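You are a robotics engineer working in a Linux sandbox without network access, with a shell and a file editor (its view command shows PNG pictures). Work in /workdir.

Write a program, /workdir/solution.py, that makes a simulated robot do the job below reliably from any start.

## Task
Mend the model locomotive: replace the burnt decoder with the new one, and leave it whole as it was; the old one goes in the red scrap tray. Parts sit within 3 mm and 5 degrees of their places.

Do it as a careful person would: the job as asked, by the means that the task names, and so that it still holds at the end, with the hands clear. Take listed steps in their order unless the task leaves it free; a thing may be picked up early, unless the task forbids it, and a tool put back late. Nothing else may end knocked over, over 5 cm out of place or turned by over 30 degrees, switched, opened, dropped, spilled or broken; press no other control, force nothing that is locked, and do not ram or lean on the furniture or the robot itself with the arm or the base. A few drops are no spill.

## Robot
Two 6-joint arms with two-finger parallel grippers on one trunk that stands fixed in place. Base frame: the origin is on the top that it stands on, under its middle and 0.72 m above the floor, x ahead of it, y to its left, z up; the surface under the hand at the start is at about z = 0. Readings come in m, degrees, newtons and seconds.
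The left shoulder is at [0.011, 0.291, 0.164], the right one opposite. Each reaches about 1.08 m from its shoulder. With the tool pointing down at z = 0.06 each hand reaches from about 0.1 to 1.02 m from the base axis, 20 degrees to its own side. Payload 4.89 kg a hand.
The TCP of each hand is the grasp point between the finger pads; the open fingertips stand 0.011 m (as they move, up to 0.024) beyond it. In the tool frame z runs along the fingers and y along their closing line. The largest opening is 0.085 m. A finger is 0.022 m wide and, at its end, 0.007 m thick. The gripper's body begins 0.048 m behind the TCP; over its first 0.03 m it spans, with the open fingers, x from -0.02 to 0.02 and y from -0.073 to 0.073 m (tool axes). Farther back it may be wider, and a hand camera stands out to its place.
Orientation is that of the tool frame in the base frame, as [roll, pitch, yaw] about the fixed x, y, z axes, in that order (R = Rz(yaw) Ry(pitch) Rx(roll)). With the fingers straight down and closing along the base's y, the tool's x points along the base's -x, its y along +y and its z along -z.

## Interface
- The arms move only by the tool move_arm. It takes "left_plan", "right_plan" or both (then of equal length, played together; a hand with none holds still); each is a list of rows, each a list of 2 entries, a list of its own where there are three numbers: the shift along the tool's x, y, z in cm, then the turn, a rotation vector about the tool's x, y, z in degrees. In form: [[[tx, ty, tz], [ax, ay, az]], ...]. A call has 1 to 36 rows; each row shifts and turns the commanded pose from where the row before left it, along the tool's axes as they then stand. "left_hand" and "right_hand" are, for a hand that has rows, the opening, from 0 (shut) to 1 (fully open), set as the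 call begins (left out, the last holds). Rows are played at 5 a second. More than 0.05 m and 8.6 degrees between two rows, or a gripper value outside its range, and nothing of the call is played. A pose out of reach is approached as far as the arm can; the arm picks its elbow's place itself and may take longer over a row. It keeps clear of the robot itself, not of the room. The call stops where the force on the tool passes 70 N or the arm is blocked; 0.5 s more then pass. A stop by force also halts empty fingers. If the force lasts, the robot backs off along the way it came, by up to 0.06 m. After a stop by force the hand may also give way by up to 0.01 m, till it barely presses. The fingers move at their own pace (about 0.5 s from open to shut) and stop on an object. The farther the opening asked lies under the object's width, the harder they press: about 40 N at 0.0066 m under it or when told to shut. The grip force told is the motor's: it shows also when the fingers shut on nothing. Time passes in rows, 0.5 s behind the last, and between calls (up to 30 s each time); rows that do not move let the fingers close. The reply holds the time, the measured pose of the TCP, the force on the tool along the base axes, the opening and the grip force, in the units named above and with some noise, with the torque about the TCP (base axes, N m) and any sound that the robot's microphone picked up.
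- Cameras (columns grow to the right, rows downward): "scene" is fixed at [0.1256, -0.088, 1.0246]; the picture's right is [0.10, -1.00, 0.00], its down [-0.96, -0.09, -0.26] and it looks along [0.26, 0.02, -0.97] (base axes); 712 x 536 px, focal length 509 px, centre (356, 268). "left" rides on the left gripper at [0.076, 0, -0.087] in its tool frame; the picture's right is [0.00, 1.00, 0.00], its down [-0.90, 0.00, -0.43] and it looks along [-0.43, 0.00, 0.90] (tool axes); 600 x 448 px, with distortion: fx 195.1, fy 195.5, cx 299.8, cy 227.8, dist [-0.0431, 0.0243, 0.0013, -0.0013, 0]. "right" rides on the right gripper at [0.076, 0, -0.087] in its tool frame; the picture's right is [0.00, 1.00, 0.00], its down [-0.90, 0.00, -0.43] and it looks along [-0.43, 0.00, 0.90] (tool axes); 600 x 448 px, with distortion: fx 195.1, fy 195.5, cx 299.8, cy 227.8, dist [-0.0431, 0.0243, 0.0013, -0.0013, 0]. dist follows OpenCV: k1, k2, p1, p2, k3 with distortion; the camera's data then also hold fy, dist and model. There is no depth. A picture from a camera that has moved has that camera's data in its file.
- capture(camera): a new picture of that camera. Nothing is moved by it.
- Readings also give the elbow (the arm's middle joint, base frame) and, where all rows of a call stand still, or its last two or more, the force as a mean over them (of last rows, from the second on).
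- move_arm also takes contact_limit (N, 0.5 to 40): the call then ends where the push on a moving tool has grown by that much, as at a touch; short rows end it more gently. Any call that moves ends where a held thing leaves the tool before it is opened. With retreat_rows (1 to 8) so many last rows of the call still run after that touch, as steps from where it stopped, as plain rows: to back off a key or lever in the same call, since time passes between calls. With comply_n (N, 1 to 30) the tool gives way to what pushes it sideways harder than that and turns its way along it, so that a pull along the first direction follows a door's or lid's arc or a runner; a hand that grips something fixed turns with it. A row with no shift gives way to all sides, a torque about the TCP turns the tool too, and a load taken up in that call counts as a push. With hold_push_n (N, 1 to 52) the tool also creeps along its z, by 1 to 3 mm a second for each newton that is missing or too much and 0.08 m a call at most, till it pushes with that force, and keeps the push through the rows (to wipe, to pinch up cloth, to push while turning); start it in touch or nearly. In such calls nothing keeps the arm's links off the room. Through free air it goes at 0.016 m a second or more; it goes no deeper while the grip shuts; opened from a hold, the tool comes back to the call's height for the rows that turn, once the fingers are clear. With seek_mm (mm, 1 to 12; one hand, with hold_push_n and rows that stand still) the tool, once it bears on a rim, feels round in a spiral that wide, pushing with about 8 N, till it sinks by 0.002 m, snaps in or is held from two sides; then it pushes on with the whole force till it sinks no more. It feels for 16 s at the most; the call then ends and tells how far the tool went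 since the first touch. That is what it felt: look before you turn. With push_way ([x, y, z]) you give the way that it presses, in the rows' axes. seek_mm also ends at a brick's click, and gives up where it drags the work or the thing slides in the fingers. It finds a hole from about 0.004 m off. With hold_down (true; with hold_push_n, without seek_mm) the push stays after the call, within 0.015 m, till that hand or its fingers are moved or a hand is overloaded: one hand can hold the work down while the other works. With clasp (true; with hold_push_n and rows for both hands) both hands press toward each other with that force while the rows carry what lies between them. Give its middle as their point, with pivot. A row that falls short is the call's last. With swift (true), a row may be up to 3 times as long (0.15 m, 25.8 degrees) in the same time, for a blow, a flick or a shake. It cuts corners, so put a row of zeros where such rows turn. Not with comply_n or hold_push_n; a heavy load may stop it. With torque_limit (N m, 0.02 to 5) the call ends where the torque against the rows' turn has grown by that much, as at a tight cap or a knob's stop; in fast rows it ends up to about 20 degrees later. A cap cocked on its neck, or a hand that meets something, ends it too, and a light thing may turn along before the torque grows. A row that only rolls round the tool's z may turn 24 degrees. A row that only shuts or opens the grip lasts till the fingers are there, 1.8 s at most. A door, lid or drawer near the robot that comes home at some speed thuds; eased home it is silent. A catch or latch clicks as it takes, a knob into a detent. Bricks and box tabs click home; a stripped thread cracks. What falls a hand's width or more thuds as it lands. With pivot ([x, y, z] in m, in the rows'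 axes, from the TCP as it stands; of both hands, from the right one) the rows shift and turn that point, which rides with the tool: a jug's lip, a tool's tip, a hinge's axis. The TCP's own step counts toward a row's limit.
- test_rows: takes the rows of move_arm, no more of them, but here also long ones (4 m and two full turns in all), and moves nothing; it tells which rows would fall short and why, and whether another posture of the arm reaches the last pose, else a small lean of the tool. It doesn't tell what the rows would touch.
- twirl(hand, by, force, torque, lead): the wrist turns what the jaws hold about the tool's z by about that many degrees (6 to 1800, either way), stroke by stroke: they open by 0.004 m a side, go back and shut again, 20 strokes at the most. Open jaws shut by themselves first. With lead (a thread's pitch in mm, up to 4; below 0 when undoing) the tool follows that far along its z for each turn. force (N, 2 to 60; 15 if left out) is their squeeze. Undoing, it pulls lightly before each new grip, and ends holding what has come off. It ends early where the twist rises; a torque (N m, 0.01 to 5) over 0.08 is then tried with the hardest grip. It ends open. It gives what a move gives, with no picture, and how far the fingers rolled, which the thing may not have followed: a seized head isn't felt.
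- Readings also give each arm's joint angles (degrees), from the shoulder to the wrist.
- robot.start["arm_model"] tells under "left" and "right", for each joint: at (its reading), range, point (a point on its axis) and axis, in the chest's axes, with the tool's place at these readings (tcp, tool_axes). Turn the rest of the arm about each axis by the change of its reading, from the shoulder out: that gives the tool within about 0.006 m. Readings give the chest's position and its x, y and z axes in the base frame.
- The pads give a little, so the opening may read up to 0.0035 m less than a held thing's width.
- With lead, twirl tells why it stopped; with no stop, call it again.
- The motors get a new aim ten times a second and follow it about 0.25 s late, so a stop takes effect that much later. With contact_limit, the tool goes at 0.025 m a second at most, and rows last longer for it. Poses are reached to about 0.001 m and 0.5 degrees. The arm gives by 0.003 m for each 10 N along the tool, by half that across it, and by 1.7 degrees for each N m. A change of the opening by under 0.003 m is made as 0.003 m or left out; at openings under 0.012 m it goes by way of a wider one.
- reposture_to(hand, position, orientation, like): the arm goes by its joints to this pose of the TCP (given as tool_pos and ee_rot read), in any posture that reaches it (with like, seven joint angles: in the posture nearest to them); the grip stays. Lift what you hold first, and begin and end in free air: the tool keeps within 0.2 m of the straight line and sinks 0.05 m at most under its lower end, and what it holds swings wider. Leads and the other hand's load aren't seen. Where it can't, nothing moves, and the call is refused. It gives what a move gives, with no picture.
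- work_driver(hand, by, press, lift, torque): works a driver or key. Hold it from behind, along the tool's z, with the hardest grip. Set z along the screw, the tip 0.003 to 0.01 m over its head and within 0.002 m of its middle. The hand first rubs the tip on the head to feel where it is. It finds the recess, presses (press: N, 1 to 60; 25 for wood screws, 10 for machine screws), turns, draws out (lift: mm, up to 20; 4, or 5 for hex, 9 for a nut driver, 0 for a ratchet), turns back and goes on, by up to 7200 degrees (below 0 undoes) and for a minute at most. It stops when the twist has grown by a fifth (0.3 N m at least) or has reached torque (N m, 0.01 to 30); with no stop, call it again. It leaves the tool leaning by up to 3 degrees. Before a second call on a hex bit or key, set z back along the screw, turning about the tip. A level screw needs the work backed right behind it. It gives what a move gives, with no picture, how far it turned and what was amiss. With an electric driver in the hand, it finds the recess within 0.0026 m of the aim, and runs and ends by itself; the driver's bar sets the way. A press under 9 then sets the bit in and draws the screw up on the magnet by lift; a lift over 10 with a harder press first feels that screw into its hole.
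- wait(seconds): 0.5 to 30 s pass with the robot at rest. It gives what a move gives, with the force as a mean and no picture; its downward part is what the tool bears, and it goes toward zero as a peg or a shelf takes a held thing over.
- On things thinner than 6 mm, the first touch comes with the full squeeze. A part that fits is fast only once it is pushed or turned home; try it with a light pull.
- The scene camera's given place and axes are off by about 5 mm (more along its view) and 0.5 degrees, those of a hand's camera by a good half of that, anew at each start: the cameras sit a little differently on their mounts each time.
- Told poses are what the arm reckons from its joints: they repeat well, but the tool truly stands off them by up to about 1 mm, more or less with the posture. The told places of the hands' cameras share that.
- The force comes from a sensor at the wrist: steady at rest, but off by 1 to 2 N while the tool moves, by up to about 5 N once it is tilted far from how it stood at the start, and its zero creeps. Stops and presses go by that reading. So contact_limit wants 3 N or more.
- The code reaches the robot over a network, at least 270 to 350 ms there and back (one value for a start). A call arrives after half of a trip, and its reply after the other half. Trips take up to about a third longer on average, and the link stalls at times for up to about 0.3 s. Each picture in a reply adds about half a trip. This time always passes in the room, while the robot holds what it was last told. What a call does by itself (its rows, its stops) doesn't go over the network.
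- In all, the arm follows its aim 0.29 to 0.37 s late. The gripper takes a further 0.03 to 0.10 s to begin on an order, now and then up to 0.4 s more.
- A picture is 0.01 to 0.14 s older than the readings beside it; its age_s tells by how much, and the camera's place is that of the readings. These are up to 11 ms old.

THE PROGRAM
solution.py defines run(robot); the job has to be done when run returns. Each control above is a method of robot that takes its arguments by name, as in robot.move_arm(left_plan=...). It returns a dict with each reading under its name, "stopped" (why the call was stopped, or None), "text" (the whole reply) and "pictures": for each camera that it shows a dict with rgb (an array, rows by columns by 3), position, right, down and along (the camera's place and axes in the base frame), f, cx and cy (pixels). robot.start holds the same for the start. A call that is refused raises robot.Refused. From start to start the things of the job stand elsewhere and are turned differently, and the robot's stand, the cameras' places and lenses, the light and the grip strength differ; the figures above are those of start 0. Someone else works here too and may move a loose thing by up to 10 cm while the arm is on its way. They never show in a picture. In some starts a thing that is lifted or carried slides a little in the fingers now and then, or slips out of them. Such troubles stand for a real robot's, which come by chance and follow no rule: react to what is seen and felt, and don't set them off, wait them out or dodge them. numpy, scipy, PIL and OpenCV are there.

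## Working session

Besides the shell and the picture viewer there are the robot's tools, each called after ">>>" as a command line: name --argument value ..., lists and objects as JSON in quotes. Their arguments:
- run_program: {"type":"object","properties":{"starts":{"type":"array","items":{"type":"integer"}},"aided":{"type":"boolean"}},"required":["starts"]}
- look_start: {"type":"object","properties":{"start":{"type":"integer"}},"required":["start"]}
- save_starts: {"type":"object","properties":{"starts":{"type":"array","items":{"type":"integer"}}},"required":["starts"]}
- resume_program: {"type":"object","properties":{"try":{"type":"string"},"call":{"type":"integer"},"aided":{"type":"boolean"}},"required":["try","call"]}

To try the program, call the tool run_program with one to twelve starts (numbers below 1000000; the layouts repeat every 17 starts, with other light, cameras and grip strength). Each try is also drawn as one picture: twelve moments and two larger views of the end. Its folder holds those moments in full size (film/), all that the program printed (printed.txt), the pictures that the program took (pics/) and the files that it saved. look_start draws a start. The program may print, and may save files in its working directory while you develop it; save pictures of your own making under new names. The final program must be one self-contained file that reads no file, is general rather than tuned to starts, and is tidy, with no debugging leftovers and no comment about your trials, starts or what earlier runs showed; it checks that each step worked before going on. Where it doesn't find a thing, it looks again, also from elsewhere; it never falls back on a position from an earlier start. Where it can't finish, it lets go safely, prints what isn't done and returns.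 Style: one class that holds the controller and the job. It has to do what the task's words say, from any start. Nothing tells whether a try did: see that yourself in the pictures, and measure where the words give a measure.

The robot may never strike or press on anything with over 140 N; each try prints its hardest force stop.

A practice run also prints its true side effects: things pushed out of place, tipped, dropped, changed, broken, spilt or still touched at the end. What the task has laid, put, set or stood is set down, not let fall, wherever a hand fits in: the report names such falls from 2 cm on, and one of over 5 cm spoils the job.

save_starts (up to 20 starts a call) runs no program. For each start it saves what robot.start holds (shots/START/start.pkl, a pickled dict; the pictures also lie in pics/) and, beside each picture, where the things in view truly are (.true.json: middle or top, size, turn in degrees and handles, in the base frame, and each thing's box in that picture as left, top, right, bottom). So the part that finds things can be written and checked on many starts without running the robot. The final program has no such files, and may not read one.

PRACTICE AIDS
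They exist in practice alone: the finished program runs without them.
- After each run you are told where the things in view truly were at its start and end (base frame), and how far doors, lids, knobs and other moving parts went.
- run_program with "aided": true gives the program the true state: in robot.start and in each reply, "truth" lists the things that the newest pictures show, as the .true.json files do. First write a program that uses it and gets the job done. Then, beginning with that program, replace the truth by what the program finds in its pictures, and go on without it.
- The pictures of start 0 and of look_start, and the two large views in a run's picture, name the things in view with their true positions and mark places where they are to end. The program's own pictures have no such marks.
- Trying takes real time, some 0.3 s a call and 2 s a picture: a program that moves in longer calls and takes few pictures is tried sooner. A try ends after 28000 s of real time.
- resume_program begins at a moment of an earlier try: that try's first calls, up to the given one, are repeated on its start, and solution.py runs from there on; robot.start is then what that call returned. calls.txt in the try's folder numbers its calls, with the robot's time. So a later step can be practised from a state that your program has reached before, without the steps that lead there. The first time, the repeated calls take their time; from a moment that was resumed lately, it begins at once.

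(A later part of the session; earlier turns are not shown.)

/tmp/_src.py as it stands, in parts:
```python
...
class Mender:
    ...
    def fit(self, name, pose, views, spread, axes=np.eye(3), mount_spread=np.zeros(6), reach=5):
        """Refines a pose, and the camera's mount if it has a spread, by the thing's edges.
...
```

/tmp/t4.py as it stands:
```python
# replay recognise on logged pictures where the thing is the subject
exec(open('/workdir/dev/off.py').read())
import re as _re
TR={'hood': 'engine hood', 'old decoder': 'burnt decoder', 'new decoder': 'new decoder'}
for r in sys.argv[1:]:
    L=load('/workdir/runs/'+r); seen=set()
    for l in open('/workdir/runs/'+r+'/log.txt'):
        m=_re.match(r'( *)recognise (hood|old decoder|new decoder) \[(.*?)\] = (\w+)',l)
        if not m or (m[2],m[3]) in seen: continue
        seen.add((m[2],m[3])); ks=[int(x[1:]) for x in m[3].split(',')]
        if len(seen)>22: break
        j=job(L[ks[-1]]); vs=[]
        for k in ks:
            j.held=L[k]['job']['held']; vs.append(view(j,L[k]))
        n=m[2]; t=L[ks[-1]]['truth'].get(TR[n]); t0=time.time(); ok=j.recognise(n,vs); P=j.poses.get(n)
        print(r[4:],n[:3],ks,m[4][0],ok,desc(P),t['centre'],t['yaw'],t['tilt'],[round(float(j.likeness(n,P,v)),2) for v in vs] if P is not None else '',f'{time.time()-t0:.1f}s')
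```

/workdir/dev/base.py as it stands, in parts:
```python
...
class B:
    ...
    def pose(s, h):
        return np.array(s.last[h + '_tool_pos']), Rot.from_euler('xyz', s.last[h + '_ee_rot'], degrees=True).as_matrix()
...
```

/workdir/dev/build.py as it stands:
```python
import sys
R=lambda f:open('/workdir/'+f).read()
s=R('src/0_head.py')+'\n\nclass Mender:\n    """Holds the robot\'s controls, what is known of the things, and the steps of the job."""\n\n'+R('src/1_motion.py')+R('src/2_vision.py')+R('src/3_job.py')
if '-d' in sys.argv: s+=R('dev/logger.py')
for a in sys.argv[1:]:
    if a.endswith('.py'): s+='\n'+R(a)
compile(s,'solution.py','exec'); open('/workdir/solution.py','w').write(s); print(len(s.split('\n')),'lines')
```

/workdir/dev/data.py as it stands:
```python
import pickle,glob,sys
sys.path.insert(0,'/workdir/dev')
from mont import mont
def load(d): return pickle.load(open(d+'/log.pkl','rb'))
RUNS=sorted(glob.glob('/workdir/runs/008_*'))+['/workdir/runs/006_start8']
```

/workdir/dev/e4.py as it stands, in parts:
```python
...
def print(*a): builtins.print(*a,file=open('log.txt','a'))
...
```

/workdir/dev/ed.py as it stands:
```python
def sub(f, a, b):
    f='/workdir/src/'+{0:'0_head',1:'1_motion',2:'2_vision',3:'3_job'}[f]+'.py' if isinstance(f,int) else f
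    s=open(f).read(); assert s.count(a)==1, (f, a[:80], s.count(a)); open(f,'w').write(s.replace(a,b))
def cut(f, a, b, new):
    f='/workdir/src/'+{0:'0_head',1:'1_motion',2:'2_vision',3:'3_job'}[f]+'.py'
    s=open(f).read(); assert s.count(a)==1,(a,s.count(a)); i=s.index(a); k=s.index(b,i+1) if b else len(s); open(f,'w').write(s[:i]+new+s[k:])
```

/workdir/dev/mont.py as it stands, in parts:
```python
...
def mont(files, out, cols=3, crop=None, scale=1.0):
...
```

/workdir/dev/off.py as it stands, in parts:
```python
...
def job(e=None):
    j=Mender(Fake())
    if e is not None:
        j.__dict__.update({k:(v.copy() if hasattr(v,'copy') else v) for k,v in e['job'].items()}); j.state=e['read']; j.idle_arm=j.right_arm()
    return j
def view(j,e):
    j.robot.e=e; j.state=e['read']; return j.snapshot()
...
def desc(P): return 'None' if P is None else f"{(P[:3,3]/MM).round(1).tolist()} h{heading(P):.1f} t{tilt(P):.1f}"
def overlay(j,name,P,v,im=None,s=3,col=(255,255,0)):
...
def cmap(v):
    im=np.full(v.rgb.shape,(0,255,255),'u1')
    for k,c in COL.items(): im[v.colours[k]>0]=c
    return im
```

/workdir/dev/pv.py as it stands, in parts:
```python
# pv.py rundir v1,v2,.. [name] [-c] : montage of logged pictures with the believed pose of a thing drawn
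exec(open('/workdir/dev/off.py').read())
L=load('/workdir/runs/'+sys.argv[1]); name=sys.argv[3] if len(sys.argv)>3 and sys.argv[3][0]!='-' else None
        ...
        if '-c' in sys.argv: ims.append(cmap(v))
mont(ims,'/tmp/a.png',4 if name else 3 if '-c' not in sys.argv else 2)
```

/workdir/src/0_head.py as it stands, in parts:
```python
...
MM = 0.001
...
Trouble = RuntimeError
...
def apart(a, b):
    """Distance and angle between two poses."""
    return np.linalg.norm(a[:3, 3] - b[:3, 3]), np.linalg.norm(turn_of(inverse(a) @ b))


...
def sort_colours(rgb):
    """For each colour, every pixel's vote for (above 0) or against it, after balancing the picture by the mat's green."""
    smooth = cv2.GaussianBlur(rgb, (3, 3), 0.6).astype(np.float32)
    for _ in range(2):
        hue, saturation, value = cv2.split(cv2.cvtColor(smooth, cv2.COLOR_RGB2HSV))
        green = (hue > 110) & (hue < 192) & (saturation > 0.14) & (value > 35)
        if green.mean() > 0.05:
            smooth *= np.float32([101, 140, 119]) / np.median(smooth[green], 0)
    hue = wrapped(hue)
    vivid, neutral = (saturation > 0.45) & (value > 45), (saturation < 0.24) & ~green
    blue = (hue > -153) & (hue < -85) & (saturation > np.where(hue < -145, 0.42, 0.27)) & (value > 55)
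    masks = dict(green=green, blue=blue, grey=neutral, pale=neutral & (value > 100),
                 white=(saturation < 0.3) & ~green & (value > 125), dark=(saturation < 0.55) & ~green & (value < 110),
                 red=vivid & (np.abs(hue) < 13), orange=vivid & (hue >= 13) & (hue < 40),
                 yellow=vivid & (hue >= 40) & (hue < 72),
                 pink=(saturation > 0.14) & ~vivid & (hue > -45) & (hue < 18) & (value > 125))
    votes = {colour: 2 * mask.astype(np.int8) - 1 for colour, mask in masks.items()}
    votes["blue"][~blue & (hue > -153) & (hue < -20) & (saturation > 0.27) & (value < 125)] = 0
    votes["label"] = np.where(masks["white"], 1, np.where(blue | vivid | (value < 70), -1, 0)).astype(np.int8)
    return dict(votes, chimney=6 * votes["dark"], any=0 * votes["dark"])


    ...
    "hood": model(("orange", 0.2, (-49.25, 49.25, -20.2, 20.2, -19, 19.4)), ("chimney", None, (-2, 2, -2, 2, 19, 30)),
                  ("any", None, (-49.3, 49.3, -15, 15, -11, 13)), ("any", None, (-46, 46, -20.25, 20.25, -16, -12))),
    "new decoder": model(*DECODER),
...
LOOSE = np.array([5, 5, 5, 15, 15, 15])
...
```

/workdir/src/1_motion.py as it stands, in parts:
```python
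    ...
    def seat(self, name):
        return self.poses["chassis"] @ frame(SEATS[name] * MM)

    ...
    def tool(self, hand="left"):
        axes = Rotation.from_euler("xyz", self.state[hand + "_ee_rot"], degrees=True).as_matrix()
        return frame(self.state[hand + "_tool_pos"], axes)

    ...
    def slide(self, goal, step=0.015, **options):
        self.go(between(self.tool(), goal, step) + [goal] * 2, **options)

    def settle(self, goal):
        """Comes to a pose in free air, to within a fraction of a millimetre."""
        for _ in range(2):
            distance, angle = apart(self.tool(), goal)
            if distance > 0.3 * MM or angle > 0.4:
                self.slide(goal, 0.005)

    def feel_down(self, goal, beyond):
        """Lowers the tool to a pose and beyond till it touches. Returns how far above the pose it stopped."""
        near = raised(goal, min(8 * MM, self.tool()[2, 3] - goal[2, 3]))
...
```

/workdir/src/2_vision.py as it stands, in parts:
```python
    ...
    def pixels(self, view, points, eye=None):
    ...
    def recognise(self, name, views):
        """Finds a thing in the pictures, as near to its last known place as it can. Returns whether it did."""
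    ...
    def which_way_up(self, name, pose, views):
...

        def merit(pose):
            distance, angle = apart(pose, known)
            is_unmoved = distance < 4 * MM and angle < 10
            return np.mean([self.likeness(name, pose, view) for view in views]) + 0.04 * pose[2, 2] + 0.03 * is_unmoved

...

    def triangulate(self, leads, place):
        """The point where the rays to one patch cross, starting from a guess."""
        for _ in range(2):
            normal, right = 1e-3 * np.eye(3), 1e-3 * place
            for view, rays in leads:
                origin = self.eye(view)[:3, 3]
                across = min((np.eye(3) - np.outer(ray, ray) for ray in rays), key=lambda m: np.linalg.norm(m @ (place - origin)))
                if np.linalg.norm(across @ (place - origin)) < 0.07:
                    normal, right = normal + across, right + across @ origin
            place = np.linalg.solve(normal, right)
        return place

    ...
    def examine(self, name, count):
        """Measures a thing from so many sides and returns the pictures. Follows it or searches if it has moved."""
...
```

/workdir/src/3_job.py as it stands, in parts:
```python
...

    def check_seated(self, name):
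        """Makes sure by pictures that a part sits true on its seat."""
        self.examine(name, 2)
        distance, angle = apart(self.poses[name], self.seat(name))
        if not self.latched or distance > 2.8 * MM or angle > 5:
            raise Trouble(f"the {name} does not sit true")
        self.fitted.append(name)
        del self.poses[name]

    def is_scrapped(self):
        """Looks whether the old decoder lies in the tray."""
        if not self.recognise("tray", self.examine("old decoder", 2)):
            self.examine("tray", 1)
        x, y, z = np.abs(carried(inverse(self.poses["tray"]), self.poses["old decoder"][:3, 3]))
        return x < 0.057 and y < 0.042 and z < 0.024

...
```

```bash
cd /workdir && sed -i 's/if len(seen)>22: break/if len(seen)>200: break/; s/if not m or (m\[2\],m\[3\]) in seen: continue/if not m or (m[2],m[3]) in seen or (ONLY and not m[2].startswith(ONLY)): continue/; s/^TR=/import os; ONLY=os.environ.get("ONLY")\nTR=/' /tmp/t4.py && cp /tmp/t4.py dev/replay.py && cp /tmp/t6.py dev/plantest.py; ONLY=hood timeout 550 python3 dev/replay.py 010_start2 010_start3 010_start6 010_start11 010_start13 010_start15 | cut -c1-170
```

```text
start2 hoo [11] T True [260.2, 160.5, 18.7] h-99.8 t0.2 [0.26, 0.16, 0.025] -100.0 0 [0.96] 0.3s
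start2 hoo [41] F False [259.7, 153.7, 15.6] h-99.1 t174.2 [0.26, 0.16, 0.025] -100.0 0 [-1.0] 0.2s
start2 hoo [42] T True [281.2, 253.5, 19.8] h-98.5 t3.9 [0.282, 0.252, 0.025] -102.0 0 [0.91] 0.6s
start2 hoo [42, 43] T True [281.9, 253.0, 19.1] h-101.8 t0.3 [0.282, 0.252, 0.025] -102.0 0 [0.87, 0.89] 0.6s
start2 hoo [46] T True [282.6, 252.8, 18.4] h-102.0 t0.3 [0.282, 0.252, 0.025] -102.0 0 [0.95] 0.3s
start2 hoo [46, 47] T True [282.6, 252.5, 19.0] h-102.0 t0.4 [0.282, 0.252, 0.025] -102.0 0 [0.96, 0.88] 0.6s
start2 hoo [54] T True [226.7, -80.2, 70.7] h-90.7 t0.3 [0.226, -0.081, 0.077] -91.0 0 [0.97] 0.3s
start2 hoo [54, 55] T True [226.5, -79.8, 71.1] h-90.8 t0.5 [0.226, -0.081, 0.077] -91.0 0 [1.0, 0.81] 0.6s
start3 hoo [11] T True [380.9, 160.6, 19.2] h-59.4 t0.2 [0.379, 0.16, 0.025] -59.0 0 [0.96] 0.3s
start3 hoo [37] T True [380.7, 160.8, 19.1] h-59.5 t0.2 [0.379, 0.16, 0.025] -59.0 0 [0.91] 0.3s
start3 hoo [37, 38] T True [380.6, 160.8, 19.2] h-59.5 t0.7 [0.379, 0.16, 0.025] -59.0 0 [0.9, 0.94] 0.6s
start3 hoo [44] T True [342.2, -20.5, 71.0] h-52.8 t0.2 [0.341, -0.021, 0.077] -53.0 0 [0.98] 0.3s
start3 hoo [44, 45] T True [342.2, -20.6, 71.0] h-52.8 t0.5 [0.341, -0.021, 0.077] -53.0 0 [0.99, 0.89] 0.6s
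start3 hoo [46] T True [342.4, -20.4, 71.6] h-52.6 t178.5 [0.341, -0.021, 0.077] -53.0 0 [0.83] 0.3s
start3 hoo [46, 47] T True [342.3, -20.4, 71.3] h-52.9 t1.5 [0.341, -0.021, 0.077] -53.0 0 [0.88, 0.93] 0.5s
start3 hoo [50] T True [342.1, -20.5, 71.2] h-52.7 t0.3 [0.341, -0.021, 0.077] -53.0 0 [0.97] 0.3s
start3 hoo [50, 51] T True [342.5, -20.6, 70.9] h-52.7 t0.8 [0.341, -0.021, 0.077] -53.0 0 [0.92, 0.9] 0.5s
start3 hoo [52] T True [342.1, -20.4, 70.7] h-53.1 t1.4 [0.341, -0.021, 0.077] -53.0 0 [0.91] 0.3s
start3 hoo [53] T True [342.2, -20.6, 71.0] h-52.6 t0.4 [0.341, -0.021, 0.077] -53.0 0 [0.88] 0.3s
start3 hoo [53, 54] T True [342.2, -20.6, 71.1] h-52.8 t0.7 [0.341, -0.021, 0.077] -53.0 0 [0.88, 0.95] 0.6s
start3 hoo [60] T True [342.7, -20.0, 71.3] h-52.6 t0.3 [0.341, -0.02, 0.077] -53.0 0 [0.98] 0.3s
start3 hoo [60, 61] T True [343.0, -20.2, 70.8] h-52.6 t0.5 [0.341, -0.02, 0.077] -53.0 0 [0.98, 0.92] 0.5s
start3 hoo [62] T True [342.7, -20.4, 70.5] h-53.0 t94.9 [0.341, -0.02, 0.077] -53.0 0 [0.85] 0.3s
start3 hoo [62, 63] T True [342.9, -20.0, 71.2] h-52.7 t0.8 [0.341, -0.02, 0.077] -53.0 0 [0.88, 0.94] 0.5s
start3 hoo [66] T True [342.7, -19.8, 71.1] h-52.6 t0.4 [0.341, -0.02, 0.077] -53.0 0 [0.96] 0.2s
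start3 hoo [66, 67] T True [342.8, -19.9, 70.9] h-52.5 t0.4 [0.341, -0.02, 0.077] -53.0 0 [0.95, 0.91] 0.4s
start3 hoo [70] T True [342.8, -19.5, 71.4] h-52.5 t0.1 [0.342, -0.02, 0.077] -53.0 0 [0.98] 0.2s
start3 hoo [70, 71] T True [342.9, -19.7, 71.2] h-52.6 t0.1 [0.342, -0.02, 0.077] -53.0 0 [0.97, 0.89] 0.5s
start6 hoo [11] T True [279.8, 99.7, 18.6] h-60.8 t0.1 [0.28, 0.1, 0.025] -61.0 0 [0.93] 0.3s
start6 hoo [30] T True [279.4, 100.2, 19.4] h-60.7 t0.5 [0.28, 0.1, 0.025] -61.0 0 [0.89] 0.3s
start6 hoo [30, 31] T True [279.5, 100.2, 19.3] h-60.7 t0.7 [0.28, 0.1, 0.025] -61.0 0 [0.89, 0.96] 0.5s
start6 hoo [34] T True [279.2, 100.0, 18.9] h-60.8 t0.2 [0.28, 0.101, 0.025] -61.0 0 [0.96] 0.3s
start6 hoo [34, 35] T True [278.9, 100.7, 19.3] h-60.7 t0.5 [0.28, 0.101, 0.025] -61.0 0 [0.97, 0.85] 0.5s
start6 hoo [38] T True [278.8, 100.5, 18.6] h-61.1 t0.2 [0.279, 0.101, 0.025] -61.0 0 [0.94] 0.3s
start6 hoo [38, 39] T True [278.7, 100.9, 19.1] h-61.0 t0.5 [0.279, 0.101, 0.025] -61.0 0 [0.94, 0.85] 0.5s
start6 hoo [45] T True [195.7, -60.2, 70.9] h-68.6 t0.1 [0.196, -0.06, 0.077] -69.0 0 [0.98] 0.3s
start6 hoo [45, 46] T True [195.6, -59.9, 71.4] h-68.6 t0.2 [0.196, -0.06, 0.077] -69.0 0 [0.98, 0.89] 0.5s
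start11 hoo [11] T True [200.2, 80.6, 18.8] h-119.9 t0.3 [0.201, 0.082, 0.025] -120.0 0 [0.97] 0.3s
start11 hoo [37] T True [200.6, 81.1, 19.1] h-119.9 t0.6 [0.201, 0.082, 0.025] -120.0 0 [0.73] 0.3s
start11 hoo [37, 38] T True [200.6, 81.1, 19.0] h-119.8 t0.7 [0.201, 0.082, 0.025] -120.0 0 [0.75, 0.9] 0.5s
start11 hoo [43] T True [199.3, 79.7, 48.1] h60.8 t90.5 [0.202, 0.084, 0.049] -120.0 90 [0.54] 0.3s
start11 hoo [43, 44] F True [198.7, 79.2, 49.0] h-57.5 t90.0 [0.202, 0.084, 0.049] -120.0 90 [0.57, 0.86] 0.4s
start11 hoo [44] T True [210.3, 63.5, 43.7] h-30.4 t104.2 [0.202, 0.084, 0.049] -120.0 90 [0.52] 0.2s
start11 hoo [44, 45] T True [198.8, 78.9, 48.8] h-80.6 t90.0 [0.202, 0.084, 0.049] -120.0 90 [0.88, 0.92] 0.5s
start11 hoo [50] T True [200.0, 80.1, 18.7] h-119.9 t0.1 [0.201, 0.081, 0.025] -120.0 0 [0.98] 0.3s
start11 hoo [50, 51] T True [200.3, 80.3, 18.9] h-119.9 t0.8 [0.201, 0.081, 0.025] -120.0 0 [0.98, 0.69] 0.5s
start11 hoo [57] T True [261.6, -75.4, 71.1] h-128.2 t0.2 [0.262, -0.074, 0.077] -129.0 0 [0.99] 0.3s
start11 hoo [57, 58] T True [259.5, -73.4, 69.5] h-128.2 t13.4 [0.262, -0.074, 0.077] -129.0 0 [0.93, 0.85] 0.5s
start11 hoo [59] T True [266.7, -74.7, 79.4] h-128.4 t101.4 [0.262, -0.074, 0.077] -129.0 0 [0.89] 0.3s
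start11 hoo [59, 60] T True [262.0, -75.2, 70.8] h-128.2 t0.2 [0.262, -0.074, 0.077] -129.0 0 [0.69, 1.0] 0.5s
start11 hoo [63] T True [264.4, -73.4, 81.5] h-129.5 t88.8 [0.263, -0.074, 0.077] -129.0 0 [0.96] 0.3s
start11 hoo [63, 64] T True [261.9, -75.2, 71.3] h-128.0 t0.9 [0.263, -0.074, 0.077] -129.0 0 [0.94, 0.89] 0.5s
start11 hoo [67] T True [260.6, -74.5, 72.0] h-128.3 t2.1 [0.259, -0.077, 0.077] -129.0 0 [0.99] 0.3s
start11 hoo [67, 68] T True [258.6, -77.7, 71.2] h-128.4 t0.4 [0.259, -0.077, 0.077] -129.0 0 [0.96, 0.94] 0.5s
start11 hoo [74] T True [258.2, -77.5, 71.2] h-128.6 t0.7 [0.259, -0.077, 0.077] -129.0 0 [0.99] 0.3s
start11 hoo [74, 75] T True [258.2, -77.2, 71.2] h-128.6 t0.4 [0.259, -0.077, 0.077] -129.0 0 [0.99, 0.69] 0.5s
start11 hoo [76] T True [264.4, -77.0, 81.3] h-128.9 t15.5 [0.259, -0.077, 0.077] -129.0 0 [0.74] 0.3s
start11 hoo [76, 77] T True [258.2, -77.3, 71.2] h-128.6 t0.3 [0.259, -0.077, 0.077] -129.0 0 [0.68, 0.95] 0.5s
start11 hoo [78] T True [261.4, -75.5, 81.6] h-126.3 t77.9 [0.259, -0.077, 0.077] -129.0 0 [0.95] 0.3s
start11 hoo [78, 79] T True [258.1, -77.3, 71.0] h-128.6 t0.4 [0.259, -0.077, 0.077] -129.0 0 [0.94, 0.95] 0.5s
start11 hoo [82] T True [257.9, -77.6, 70.9] h-128.7 t0.3 [0.259, -0.076, 0.077] -129.0 0 [0.99] 0.3s
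start11 hoo [82, 83] T True [258.0, -76.6, 71.4] h-128.7 t84.5 [0.259, -0.076, 0.077] -129.0 0 [0.9, 0.84] 0.5s
start13 hoo [11] T True [340.4, 159.6, 18.6] h-79.7 t0.1 [0.34, 0.161, 0.025] -80.0 0 [0.97] 0.3s
start13 hoo [37] T True [340.2, 160.3, 18.8] h-79.7 t0.3 [0.34, 0.161, 0.025] -80.0 0 [0.89] 0.3s
start13 hoo [37, 38] T True [340.3, 160.4, 19.0] h-79.8 t0.8 [0.34, 0.161, 0.025] -80.0 0 [0.9, 0.95] 0.5s
start13 hoo [44] T True [327.4, -79.3, 70.8] h-87.7 t0.4 [0.328, -0.079, 0.077] -88.0 0 [0.97] 0.3s
start13 hoo [44, 45] T True [327.3, -79.3, 70.9] h-87.7 t0.2 [0.328, -0.079, 0.077] -88.0 0 [0.97, 0.79] 0.5s
start13 hoo [46] T True [328.6, -71.3, 84.0] h-87.7 t31.6 [0.328, -0.079, 0.077] -88.0 0 [0.88] 0.3s
start13 hoo [46, 47] T True [327.4, -79.0, 71.1] h-87.6 t0.5 [0.328, -0.079, 0.077] -88.0 0 [0.85, 0.98] 0.4s
start13 hoo [53] T True [327.1, -79.6, 70.9] h-87.7 t0.2 [0.327, -0.079, 0.077] -88.0 0 [0.98] 0.2s
start13 hoo [53, 54] T True [326.8, -78.9, 71.1] h-87.7 t1.0 [0.327, -0.079, 0.077] -88.0 0 [0.97, 0.85] 0.4s
start13 hoo [55] T True [331.0, -76.0, 79.5] h-94.3 t79.4 [0.327, -0.079, 0.077] -88.0 0 [0.84] 0.2s
start13 hoo [55, 56] T True [326.8, -79.1, 70.9] h-87.7 t1.6 [0.327, -0.079, 0.077] -88.0 0 [0.85, 0.96] 0.5s
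start13 hoo [62] T True [326.6, -79.6, 70.7] h-87.8 t0.2 [0.326, -0.079, 0.077] -88.0 0 [0.98] 0.3s
start13 hoo [62, 63] T True [326.5, -78.8, 71.1] h-87.7 t0.4 [0.326, -0.079, 0.077] -88.0 0 [0.97, 0.86] 0.5s
start15 hoo [11] T True [220.5, 80.3, 18.4] h-140.2 t0.5 [0.221, 0.08, 0.025] -140.0 0 [0.92] 0.3s
start15 hoo [30] T True [220.5, 80.9, 18.7] h-140.2 t0.6 [0.221, 0.08, 0.025] -140.0 0 [0.88] 0.3s
start15 hoo [30, 31] T True [220.7, 80.8, 19.1] h-140.4 t0.5 [0.221, 0.08, 0.025] -140.0 0 [0.86, 0.91] 0.5s
start15 hoo [36] T True [240.3, 99.1, 52.3] h-128.5 t90.1 [0.245, 0.104, 0.049] -127.0 90 [0.52] 0.2s
start15 hoo [36, 37] T True [241.5, 100.8, 49.0] h109.6 t90.1 [0.245, 0.104, 0.049] -127.0 90 [0.58, 0.85] 0.5s
start15 hoo [40] T True [241.2, 99.9, 47.5] h-119.6 t89.2 [0.245, 0.104, 0.049] -127.0 90 [0.86] 0.3s
start15 hoo [40, 41] T True [241.6, 100.2, 48.6] h-78.3 t89.9 [0.245, 0.104, 0.049] -127.0 90 [0.75, 0.82] 0.5s
start15 hoo [46] T True [239.2, 99.2, 19.0] h-119.7 t0.5 [0.239, 0.098, 0.025] -120.0 0 [0.96] 0.3s
start15 hoo [46, 47] T True [239.3, 98.6, 19.2] h-119.8 t1.2 [0.239, 0.098, 0.025] -120.0 0 [0.93, 0.85] 0.5s
start15 hoo [53] T True [257.8, -61.3, 70.9] h-143.7 t0.2 [0.258, -0.061, 0.077] -144.0 0 [0.9] 0.3s
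start15 hoo [53, 54] T True [258.3, -61.1, 71.2] h-143.7 t0.5 [0.258, -0.061, 0.077] -144.0 0 [0.92, 0.88] 0.5s
start15 hoo [55] T True [266.2, -64.9, 60.2] h-141.2 t4.4 [0.258, -0.061, 0.077] -144.0 0 [0.98] 0.3s
start15 hoo [55, 56] T True [258.1, -61.1, 71.0] h-143.8 t0.9 [0.258, -0.061, 0.077] -144.0 0 [0.87, 0.95] 0.5s
start15 hoo [57] T True [258.0, -61.1, 71.4] h-143.8 t0.3 [0.258, -0.061, 0.077] -144.0 0 [0.99] 0.3s
start15 hoo [57, 58] T True [258.1, -61.0, 71.1] h-143.8 t0.6 [0.258, -0.061, 0.077] -144.0 0 [0.98, 0.87] 0.5s
start15 hoo [59] T True [257.9, -61.2, 71.4] h-143.7 t179.3 [0.258, -0.061, 0.077] -144.0 0 [0.85] 0.3s
start15 hoo [59, 60] T True [258.0, -61.2, 71.1] h-143.7 t0.1 [0.258, -0.061, 0.077] -144.0 0 [0.87, 0.99] 0.5s
start15 hoo [61] T True [258.2, -61.2, 71.3] h-143.7 t0.2 [0.258, -0.061, 0.077] -144.0 0 [0.99] 0.3s
start15 hoo [61, 62] T True [258.2, -61.0, 71.2] h-143.8 t0.5 [0.258, -0.061, 0.077] -144.0 0 [0.98, 0.87] 0.5s
start15 hoo [63] T True [258.4, -61.7, 70.2] h-143.7 t88.8 [0.258, -0.061, 0.077] -144.0 0 [0.95] 0.3s
start15 hoo [63, 64] T True [257.9, -61.2, 70.8] h-143.8 t0.2 [0.258, -0.061, 0.077] -144.0 0 [0.88, 1.0] 0.5s
start15 hoo [70] T True [256.8, -60.4, 71.1] h-144.0 t0.3 [0.257, -0.06, 0.077] -144.0 0 [0.96] 0.3s
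start15 hoo [70, 71] T True [257.1, -60.4, 71.2] h-144.0 t0.4 [0.257, -0.06, 0.077] -144.0 0 [0.99, 0.85] 0.5s
```

```bash
cd /workdir && cat > /tmp/e1.py <<'EOF'
exec(open('/workdir/dev/ed.py').read())
cut(2,'        def merit(pose):','    def triangulate','''        def merit(pose, share):
            distance, angle = apart(pose, known)
            is_unmoved = distance < 4 * MM and angle < 10
            likeness = np.mean([self.likeness(name, pose, view) for view in views])
            return likeness + 0.2 * share + 0.04 * pose[2, 2] + 0.03 * is_unmoved

        return max((self.fit(name, guess, views, LOOSE) for guess in guesses), key=lambda fitted: merit(*fitted))[0]

''')
cut(3,'    def check_seated','    def is_scrapped','''    def check_seated(self, name):
        """Makes sure by pictures from two sides that a part sits true on its seat."""
        views = self.examine(name, 2)
        fitted = self.fit(name, self.seat(name), views, LOOSE)[0]
        distance, angle = apart(fitted, self.seat(name))
        is_there = min(self.likeness(name, fitted, view) for view in views) > 0.4
        if not (self.latched and is_there and distance < 2.8 * MM and angle < 5):
            raise Trouble(f"the {name} does not sit true")
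        self.fitted.append(name)
        del self.poses[name]

''')
sub(1,'''                self.slide(goal, 0.005)
''','''                self.slide(goal, 0.005)
        if apart(self.tool(), goal)[0] > 2 * MM:
            raise Trouble("the arm fell short of its aim")
''')
EOF
python3 /tmp/e1.py; timeout 570 python3 dev/replay.py 010_start11 010_start15 010_start4 010_start8 | cut -c1-170 | awk '{print}' | grep -v 'hoo.* t[01]\.[0-9] ' 
```

```text
start11 new [5] T True [275.6, -294.3, 9.6] h-176.3 t40.7 [0.276, -0.291, 0.008] -176.0 43 [0.9] 0.3s
start11 old [18] T True [391.9, -335.6, 15.5] h-140.5 t1.5 [0.392, -0.335, 0.013] -142.0 0 [0.89] 0.4s
start11 old [18, 19] T True [391.9, -335.5, 15.8] h-141.3 t1.3 [0.392, -0.335, 0.013] -142.0 0 [0.88, 0.95] 0.6s
start11 new [20] T True [274.8, -294.5, 10.1] h-175.7 t41.2 [0.276, -0.291, 0.008] -176.0 43 [0.84] 0.3s
start11 new [20, 21] T True [274.8, -294.2, 10.4] h-175.9 t43.1 [0.276, -0.291, 0.008] -176.0 43 [0.84, 0.79] 0.6s
start11 new [20, 21, 22] T True [275.0, -294.2, 10.4] h-176.0 t43.2 [0.276, -0.291, 0.008] -176.0 43 [0.83, 0.78, 0.91] 1.0s
start11 new [27] T True [361.0, -179.8, 11.0] h139.9 t1.6 [0.361, -0.179, 0.009] 140.0 0 [0.79] 0.4s
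start11 new [27, 28] T True [360.7, -180.1, 11.7] h140.1 t1.5 [0.361, -0.179, 0.009] 140.0 0 [0.74, 0.93] 0.6s
start11 new [27, 28, 29] T True [360.7, -180.0, 11.6] h139.9 t0.7 [0.361, -0.179, 0.009] 140.0 0 [0.78, 0.92, 0.76] 0.8s
start11 new [35] T True [247.5, -93.0, 66.8] h-128.8 t0.9 [0.248, -0.092, 0.064] -129.0 0 [0.89] 0.3s
start11 new [35, 36] T True [247.9, -92.8, 67.4] h-128.7 t1.3 [0.248, -0.092, 0.064] -129.0 0 [0.85, 0.96] 0.6s
start11 hoo [43] T True [199.3, 79.7, 48.1] h60.8 t90.5 [0.202, 0.084, 0.049] -120.0 90 [0.54] 0.3s
start11 hoo [43, 44] F True [198.7, 79.2, 49.0] h-57.5 t90.0 [0.202, 0.084, 0.049] -120.0 90 [0.57, 0.86] 0.5s
start11 hoo [44] T True [210.3, 63.5, 43.7] h-30.4 t104.2 [0.202, 0.084, 0.049] -120.0 90 [0.52] 0.3s
start11 hoo [44, 45] T True [198.8, 78.9, 48.8] h-80.6 t90.0 [0.202, 0.084, 0.049] -120.0 90 [0.88, 0.92] 0.6s
start11 hoo [57, 58] T True [259.5, -73.4, 69.5] h-128.2 t13.4 [0.262, -0.074, 0.077] -129.0 0 [0.93, 0.85] 0.5s
start11 hoo [59] T True [266.7, -74.7, 79.4] h-128.4 t101.4 [0.262, -0.074, 0.077] -129.0 0 [0.89] 0.3s
start11 hoo [63] T True [262.3, -75.0, 71.6] h-128.1 t179.7 [0.263, -0.074, 0.077] -129.0 0 [0.93] 0.3s
start11 hoo [67] T True [260.6, -74.5, 72.0] h-128.3 t2.1 [0.259, -0.077, 0.077] -129.0 0 [0.99] 0.3s
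start11 hoo [76] T True [264.4, -77.0, 81.3] h-128.9 t15.5 [0.259, -0.077, 0.077] -129.0 0 [0.74] 0.3s
start11 hoo [78] T True [258.2, -77.3, 71.4] h-128.6 t179.6 [0.259, -0.077, 0.077] -129.0 0 [0.94] 0.3s
start15 new [5] T True [311.0, -252.3, 14.7] h19.6 t15.1 [0.312, -0.253, 0.009] -160.0 0 [0.55] 0.3s
start15 old [18] T True [399.4, -314.7, 20.6] h-144.6 t18.4 [0.401, -0.315, 0.013] -145.0 0 [0.88] 0.4s
start15 old [18, 19] T True [399.1, -315.0, 19.3] h-144.3 t18.3 [0.401, -0.315, 0.013] -145.0 0 [0.91, 0.72] 0.7s
start15 new [20] T True [311.8, -252.3, 11.4] h20.7 t1.2 [0.312, -0.253, 0.009] -160.0 0 [0.85] 0.3s
start15 new [20, 21] T True [312.0, -252.4, 11.8] h20.2 t0.5 [0.312, -0.253, 0.009] -160.0 0 [0.84, 0.86] 0.6s
start15 new [20, 21, 22] T True [312.0, -252.3, 11.6] h20.3 t0.5 [0.312, -0.253, 0.009] -160.0 0 [0.83, 0.83, 0.89] 0.8s
start15 new [28] T True [241.5, -75.7, 68.7] h-141.9 t1.7 [0.241, -0.076, 0.064] -142.0 0 [0.86] 0.3s
start15 new [28, 29] T True [240.8, -76.4, 67.1] h-142.1 t1.2 [0.241, -0.076, 0.064] -142.0 0 [0.88, 0.92] 0.6s
start15 hoo [36] T True [240.3, 99.1, 52.3] h-128.5 t90.1 [0.245, 0.104, 0.049] -127.0 90 [0.52] 0.3s
start15 hoo [36, 37] T True [241.5, 100.8, 49.0] h109.6 t90.1 [0.245, 0.104, 0.049] -127.0 90 [0.58, 0.85] 0.5s
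start15 hoo [40] T True [241.2, 99.9, 47.5] h-119.6 t89.2 [0.245, 0.104, 0.049] -127.0 90 [0.86] 0.3s
start15 hoo [40, 41] T True [241.6, 100.2, 48.6] h-78.3 t89.9 [0.245, 0.104, 0.049] -127.0 90 [0.75, 0.82] 0.6s
start15 hoo [55] T True [266.2, -64.9, 60.2] h-141.2 t4.4 [0.258, -0.061, 0.077] -144.0 0 [0.98] 0.2s
start15 hoo [59] T True [257.9, -61.2, 71.4] h-143.7 t179.3 [0.258, -0.061, 0.077] -144.0 0 [0.85] 0.3s
start15 hoo [63] T True [258.4, -61.7, 70.2] h-143.7 t88.8 [0.258, -0.061, 0.077] -144.0 0 [0.95] 0.3s
start4 new [5] T True [272.4, -209.5, 10.7] h106.9 t19.0 [0.273, -0.214, 0.011] 107.0 23 [0.75] 0.2s
start4 new [17] F False [272.4, -209.5, 10.7] h106.9 t19.0 [0.273, -0.214, 0.011] 107.0 23 [-0.76] 0.3s
start4 old [18] T True [434.8, -247.4, 15.0] h-115.3 t6.3 [0.434, -0.248, 0.013] -117.0 0 [0.86] 0.3s
start4 old [18, 19] T True [434.9, -247.2, 15.3] h-116.8 t1.9 [0.434, -0.248, 0.013] -117.0 0 [0.85, 0.94] 0.6s
start4 new [20] T True [273.9, -211.6, 11.1] h108.0 t20.3 [0.273, -0.214, 0.011] 107.0 23 [0.89] 0.3s
start4 new [20, 21] T True [273.0, -212.0, 13.3] h106.9 t21.9 [0.273, -0.214, 0.011] 107.0 23 [0.79, 0.91] 0.6s
start4 new [20, 21, 22] T True [273.1, -212.2, 13.2] h106.9 t22.9 [0.273, -0.214, 0.011] 107.0 23 [0.79, 0.92, 0.77] 0.9s
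start4 new [28] T True [388.4, -61.2, 66.6] h-110.5 t0.8 [0.388, -0.061, 0.064] -111.0 0 [0.9] 0.3s
start4 new [28, 29] T True [388.5, -61.3, 66.6] h-110.8 t1.5 [0.388, -0.061, 0.064] -111.0 0 [0.89, 0.96] 0.6s
start4 old [39] T True [434.9, -247.1, 14.9] h-117.4 t1.0 [0.434, -0.248, 0.013] -117.0 0 [0.88] 0.3s
start4 old [39, 40] T True [434.9, -247.3, 15.3] h-116.7 t1.7 [0.434, -0.248, 0.013] -117.0 0 [0.89, 0.92] 0.6s
start8 new [5] T True [360.6, -188.2, 15.2] h-68.2 t32.3 [0.361, -0.189, 0.011] 115.0 34 [0.56] 0.3s
start8 old [18] T True [482.2, -272.9, 15.7] h-116.5 t34.0 [0.484, -0.272, 0.015] -116.0 34 [0.98] 0.4s
start8 old [18, 19] T True [482.6, -272.9, 16.8] h-117.5 t33.6 [0.484, -0.272, 0.015] -116.0 34 [0.97, 0.95] 0.6s
start8 new [20] T True [360.2, -186.2, 11.8] h-65.9 t32.8 [0.361, -0.189, 0.011] 115.0 34 [0.79] 0.3s
start8 new [20, 21] T True [360.2, -186.9, 12.9] h-66.2 t33.1 [0.361, -0.189, 0.011] 115.0 34 [0.77, 0.74] 0.6s
start8 new [20, 21, 22] T True [360.1, -187.0, 12.9] h-65.6 t33.2 [0.361, -0.189, 0.011] 115.0 34 [0.73, 0.75, 0.91] 0.8s
start8 new [28] T True [304.2, -56.0, 66.9] h-66.1 t1.0 [0.304, -0.056, 0.064] -66.0 0 [0.93] 0.3s
start8 new [28, 29] T True [304.3, -55.8, 67.1] h-66.3 t1.4 [0.304, -0.056, 0.064] -66.0 0 [0.91, 0.94] 0.6s
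start8 old [39] T True [482.5, -273.2, 16.3] h-114.7 t33.5 [0.484, -0.272, 0.015] -116.0 34 [0.95] 0.3s
start8 old [39, 40] T True [482.7, -273.3, 17.4] h-115.9 t31.4 [0.484, -0.272, 0.015] -116.0 34 [0.96, 0.96] 0.5s
```

```bash
cd /workdir && cat > /tmp/t7.py <<'EOF'
exec(open('/workdir/dev/off.py').read())
L=load('/workdir/runs/010_start11'); ims=[]
j=job(L[58]); vs=[view(j,L[k]) for k in (57,58)]
P=j.seat('hood'); print(desc(P), desc(j.poses['hood']))
F,s=j.fit('hood',P,vs,LOOSE); print(desc(F),s,[j.likeness('hood',F,v) for v in vs])
for v in vs:
    c=j.pixels(v,P[:3,3]).astype(int); r=100
    cut=lambda a,s=1: cv2.resize(cv2.getRectSubPix(a,(2*r*s,2*r*s),(float(c[0]*s),float(c[1]*s))),(500,500),interpolation=cv2.INTER_CUBIC)
    ims+=[cut(v.rgb.astype('u1')),cut(overlay(j,'hood',F,v),3),cut(cmap(v))]
mont(ims,'/tmp/a.png',3)
EOF
python3 /tmp/t7.py
```

```text
[261.9, -75.3, 71.0] h-128.2 t0.0 [265.4, -71.2, 76.4] h-128.2 t89.9
[262.1, -75.3, 71.2] h-128.1 t1.1 0.9509803921568627 [np.float64(0.9855421686746988), np.float64(0.7046728971962617)]
```

View /tmp/a.png

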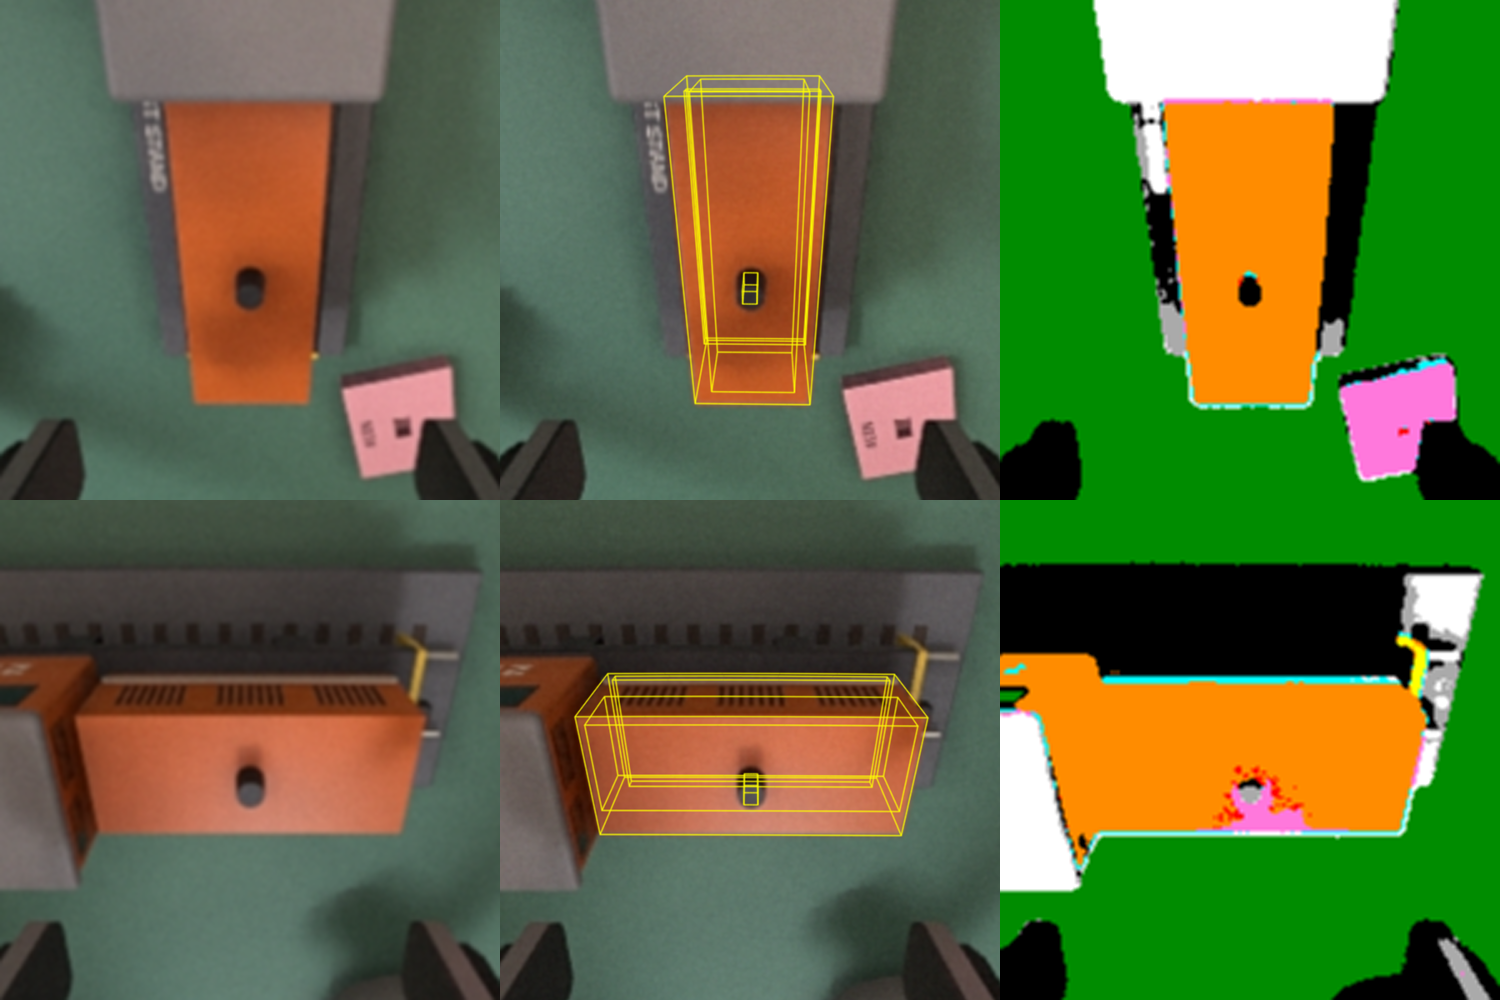

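```bash
cd /workdir && cat > /tmp/e1.py <<'EOF'
exec(open('/workdir/dev/ed.py').read())
sub(0,'''    return dict(votes, chimney=6 * votes["dark"], any=0 * votes["dark"])''','''    glare = (value > 150) & (np.abs(hue - 15) < 15) & (saturation > 0.14) & (saturation < 0.6) & ~masks["orange"]
    votes["chimney"] = 6 * np.maximum(votes["dark"], votes["grey"]) * ~glare
    votes["orange"] *= ~glare
    return dict(votes, any=0 * votes["dark"])''')
EOF
python3 /tmp/e1.py; python3 /tmp/t7.py;  ONLY=hood timeout 570 python3 dev/replay.py 010_start11 010_start15 010_start13 010_start3| cut -c1-170 | grep -v 'hoo.* t[01]\.[0-9] '
```

```text
[261.9, -75.3, 71.0] h-128.2 t0.0 [265.4, -71.2, 76.4] h-128.2 t89.9
[262.1, -75.3, 71.2] h-128.1 t1.1 0.9509803921568627 [np.float64(0.9855421686746988), np.float64(0.9788583509513742)]
start11 hoo [43] T True [199.3, 79.7, 48.1] h60.8 t90.5 [0.202, 0.084, 0.049] -120.0 90 [0.54] 0.3s
start11 hoo [43, 44] F True [198.7, 79.2, 49.0] h-57.5 t90.0 [0.202, 0.084, 0.049] -120.0 90 [0.57, 0.87] 0.5s
start11 hoo [44] T True [208.7, 62.1, 41.8] h-41.2 t74.4 [0.202, 0.084, 0.049] -120.0 90 [0.49] 0.2s
start11 hoo [44, 45] T True [201.6, 79.9, 48.6] h-162.4 t85.1 [0.202, 0.084, 0.049] -120.0 90 [0.64, 0.66] 0.5s
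start11 hoo [59] T True [262.0, -74.4, 71.9] h-130.8 t82.9 [0.262, -0.074, 0.077] -129.0 0 [0.98] 0.3s
start11 hoo [63] T True [262.3, -75.0, 71.6] h-128.1 t179.7 [0.263, -0.074, 0.077] -129.0 0 [0.93] 0.3s
start11 hoo [67] T True [260.6, -74.5, 72.0] h-128.3 t2.1 [0.259, -0.077, 0.077] -129.0 0 [0.99] 0.3s
start11 hoo [78] T True [258.2, -77.3, 71.4] h-128.6 t179.6 [0.259, -0.077, 0.077] -129.0 0 [0.94] 0.3s
start15 hoo [36] T True [241.8, 101.1, 48.2] h80.6 t90.4 [0.245, 0.104, 0.049] -127.0 90 [0.59] 0.3s
start15 hoo [36, 37] T False [240.3, 99.1, 52.3] h-128.5 t90.1 [0.245, 0.104, 0.049] -127.0 90 [0.52, 0.26] 0.4s
start15 hoo [40] T True [241.2, 99.9, 47.5] h-119.6 t89.2 [0.245, 0.104, 0.049] -127.0 90 [0.86] 0.2s
start15 hoo [40, 41] T True [241.6, 100.2, 48.6] h-78.3 t89.9 [0.245, 0.104, 0.049] -127.0 90 [0.8, 0.87] 0.5s
start15 hoo [59] T True [257.9, -61.2, 71.4] h-143.7 t179.3 [0.258, -0.061, 0.077] -144.0 0 [0.97] 0.3s
start15 hoo [61] T True [257.9, -61.4, 71.5] h-143.7 t179.8 [0.258, -0.061, 0.077] -144.0 0 [0.97] 0.2s
start15 hoo [63] T True [257.7, -60.8, 71.4] h-144.2 t177.6 [0.258, -0.061, 0.077] -144.0 0 [0.86] 0.3s
start13 hoo [46] T True [327.5, -79.0, 70.9] h-87.6 t94.7 [0.328, -0.079, 0.077] -88.0 0 [0.86] 0.3s
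start3 hoo [46] T True [342.4, -20.4, 71.6] h-52.6 t178.5 [0.341, -0.021, 0.077] -53.0 0 [0.9] 0.3s
start3 hoo [62] T True [342.7, -20.4, 70.5] h-53.0 t94.9 [0.341, -0.02, 0.077] -53.0 0 [0.89] 0.3s
start3 hoo [62, 63] T True [344.4, -17.6, 74.5] h-52.2 t10.9 [0.341, -0.02, 0.077] -53.0 0 [0.75, 0.92] 0.5s
```

```bash
cd /workdir && cat > /tmp/t7.py <<'EOF'
exec(open('/workdir/dev/off.py').read())
ims=[]
for r,ks in (('010_start11',(43,44,45)),('010_start15',(36,37))):
  L=load('/workdir/runs/'+r)
  j=job(L[ks[-1]]); vs=[view(j,L[k]) for k in ks]
  j.recognise('hood',vs); F=j.poses['hood']; print(desc(F),[j.likeness('hood',F,v) for v in vs])
  for v in vs:
    c=j.pixels(v,F[:3,3]).astype(int); r=80
    cut=lambda a,s=1: cv2.resize(cv2.getRectSubPix(a,(2*r*s,2*r*s),(float(c[0]*s),float(c[1]*s))),(300,300),interpolation=cv2.INTER_CUBIC)
    ims+=[cut(overlay(j,'hood',F,v),3),cut(cmap(v))]
mont(ims,'/tmp/a.png',4)
EOF
python3 /tmp/t7.py
```

```text
[198.8, 79.0, 48.9] h-70.9 t89.9 [np.float64(0.5578947368421052), np.float64(0.8966565349544073), np.float64(0.745928338762215)]
[240.3, 99.1, 52.3] h-128.5 t90.1 [np.float64(0.5175438596491229), np.float64(0.2589928057553957)]
```

View /tmp/a.png

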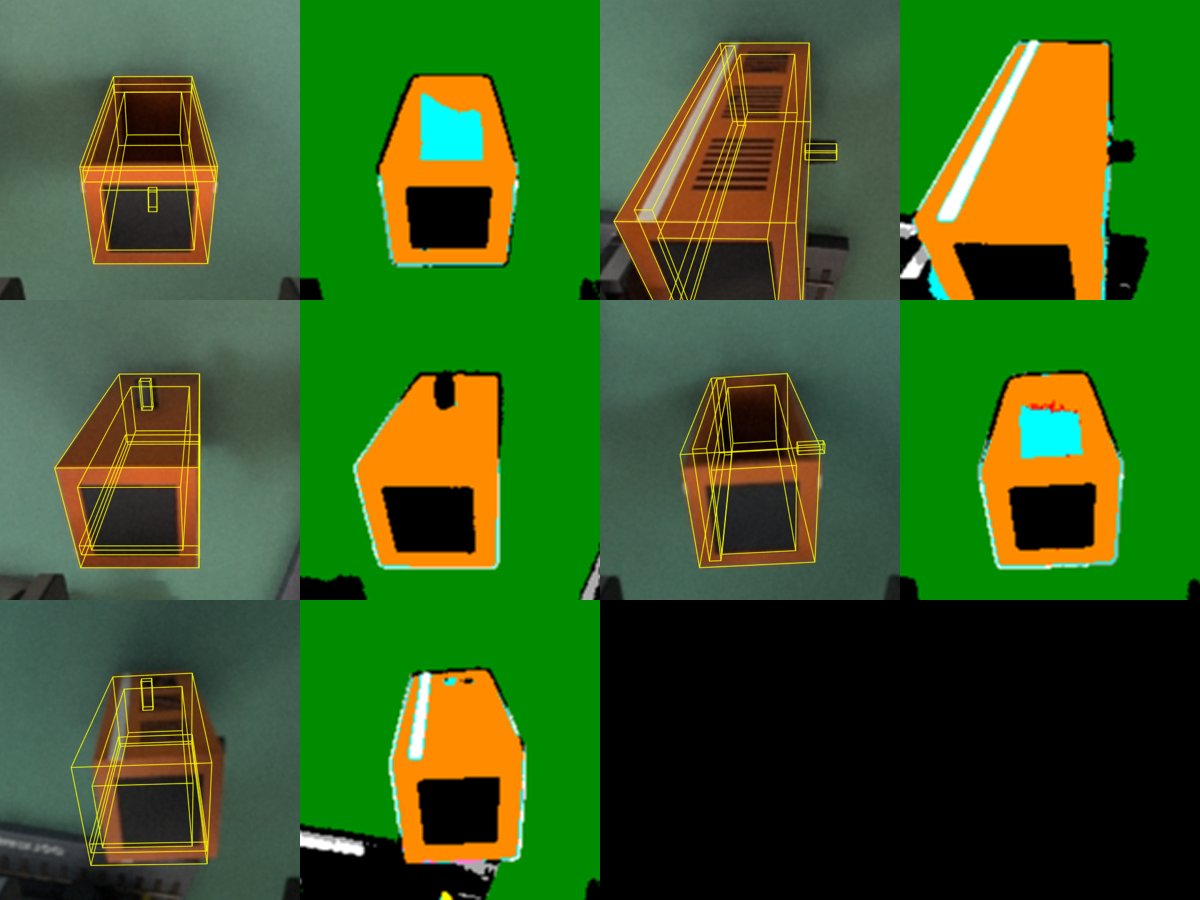

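```bash
cd /workdir && cat > /tmp/e1.py <<'EOF'
exec(open('/workdir/dev/ed.py').read())
sub(0,'''("any", None, (-46, 46, -20.25, 20.25, -16, -12))),''','''("any", None, (-46, 46, -20.25, 20.25, -16, -12)),
                  ("any", None, (-46, 46, -17, 17, -19.05, 0))),''')
EOF
python3 /tmp/e1.py; python3 /tmp/t7.py;  ONLY=hood timeout 570 python3 dev/replay.py 010_start11 010_start15 | cut -c1-170 | grep -v 'hoo.* t[01]\.[0-9] '; python3 dev/build.py -d
```

```text
[198.8, 79.0, 48.9] h-19.6 t90.0 [np.float64(0.893491124260355), np.float64(0.908256880733945), np.float64(0.8045602605863192)]
[241.5, 100.7, 49.0] h117.8 t90.1 [np.float64(0.9295774647887324), np.float64(0.899581589958159)]
start11 hoo [43] T True [199.3, 79.7, 48.1] h61.7 t90.3 [0.202, 0.084, 0.049] -120.0 90 [0.83] 0.3s
start11 hoo [43, 44] F False [201.6, 101.5, 4.0] h-95.8 t120.9 [0.202, 0.084, 0.049] -120.0 90 [0.88, 0.06] 0.5s
start11 hoo [44] T True [209.8, 63.5, 39.7] h-14.1 t81.2 [0.202, 0.084, 0.049] -120.0 90 [0.57] 0.2s
start11 hoo [44, 45] T True [198.8, 78.9, 48.8] h-78.9 t90.0 [0.202, 0.084, 0.049] -120.0 90 [0.9, 0.92] 0.6s
start11 hoo [59] T True [261.8, -75.0, 70.4] h-127.8 t90.5 [0.262, -0.074, 0.077] -129.0 0 [0.96] 0.3s
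start11 hoo [63] T True [266.9, -73.1, 72.9] h-128.1 t76.8 [0.263, -0.074, 0.077] -129.0 0 [0.97] 0.3s
start11 hoo [67] T True [260.4, -76.4, 82.8] h-129.3 t88.3 [0.259, -0.077, 0.077] -129.0 0 [0.94] 0.3s
start11 hoo [76] T True [258.4, -77.4, 71.7] h-128.4 t178.3 [0.259, -0.077, 0.077] -129.0 0 [1.0] 0.3s
start11 hoo [82] T True [262.0, -71.9, 71.3] h-128.7 t178.6 [0.259, -0.076, 0.077] -129.0 0 [1.0] 0.3s
start15 hoo [36] T True [240.3, 99.1, 52.3] h-128.5 t90.1 [0.245, 0.104, 0.049] -127.0 90 [0.52] 0.3s
start15 hoo [36, 37] T True [241.5, 100.7, 49.0] h117.8 t90.1 [0.245, 0.104, 0.049] -127.0 90 [0.93, 0.9] 0.6s
start15 hoo [40] T True [241.2, 99.9, 47.5] h-119.6 t89.2 [0.245, 0.104, 0.049] -127.0 90 [0.86] 0.3s
start15 hoo [40, 41] T True [241.6, 100.2, 48.6] h-78.3 t89.9 [0.245, 0.104, 0.049] -127.0 90 [0.8, 0.87] 0.6s
start15 hoo [55] T True [257.6, -53.2, 81.4] h-141.8 t85.7 [0.258, -0.061, 0.077] -144.0 0 [0.93] 0.3s
start15 hoo [57] T True [257.9, -61.3, 71.6] h-143.8 t179.8 [0.258, -0.061, 0.077] -144.0 0 [1.0] 0.3s
1262 lines
```

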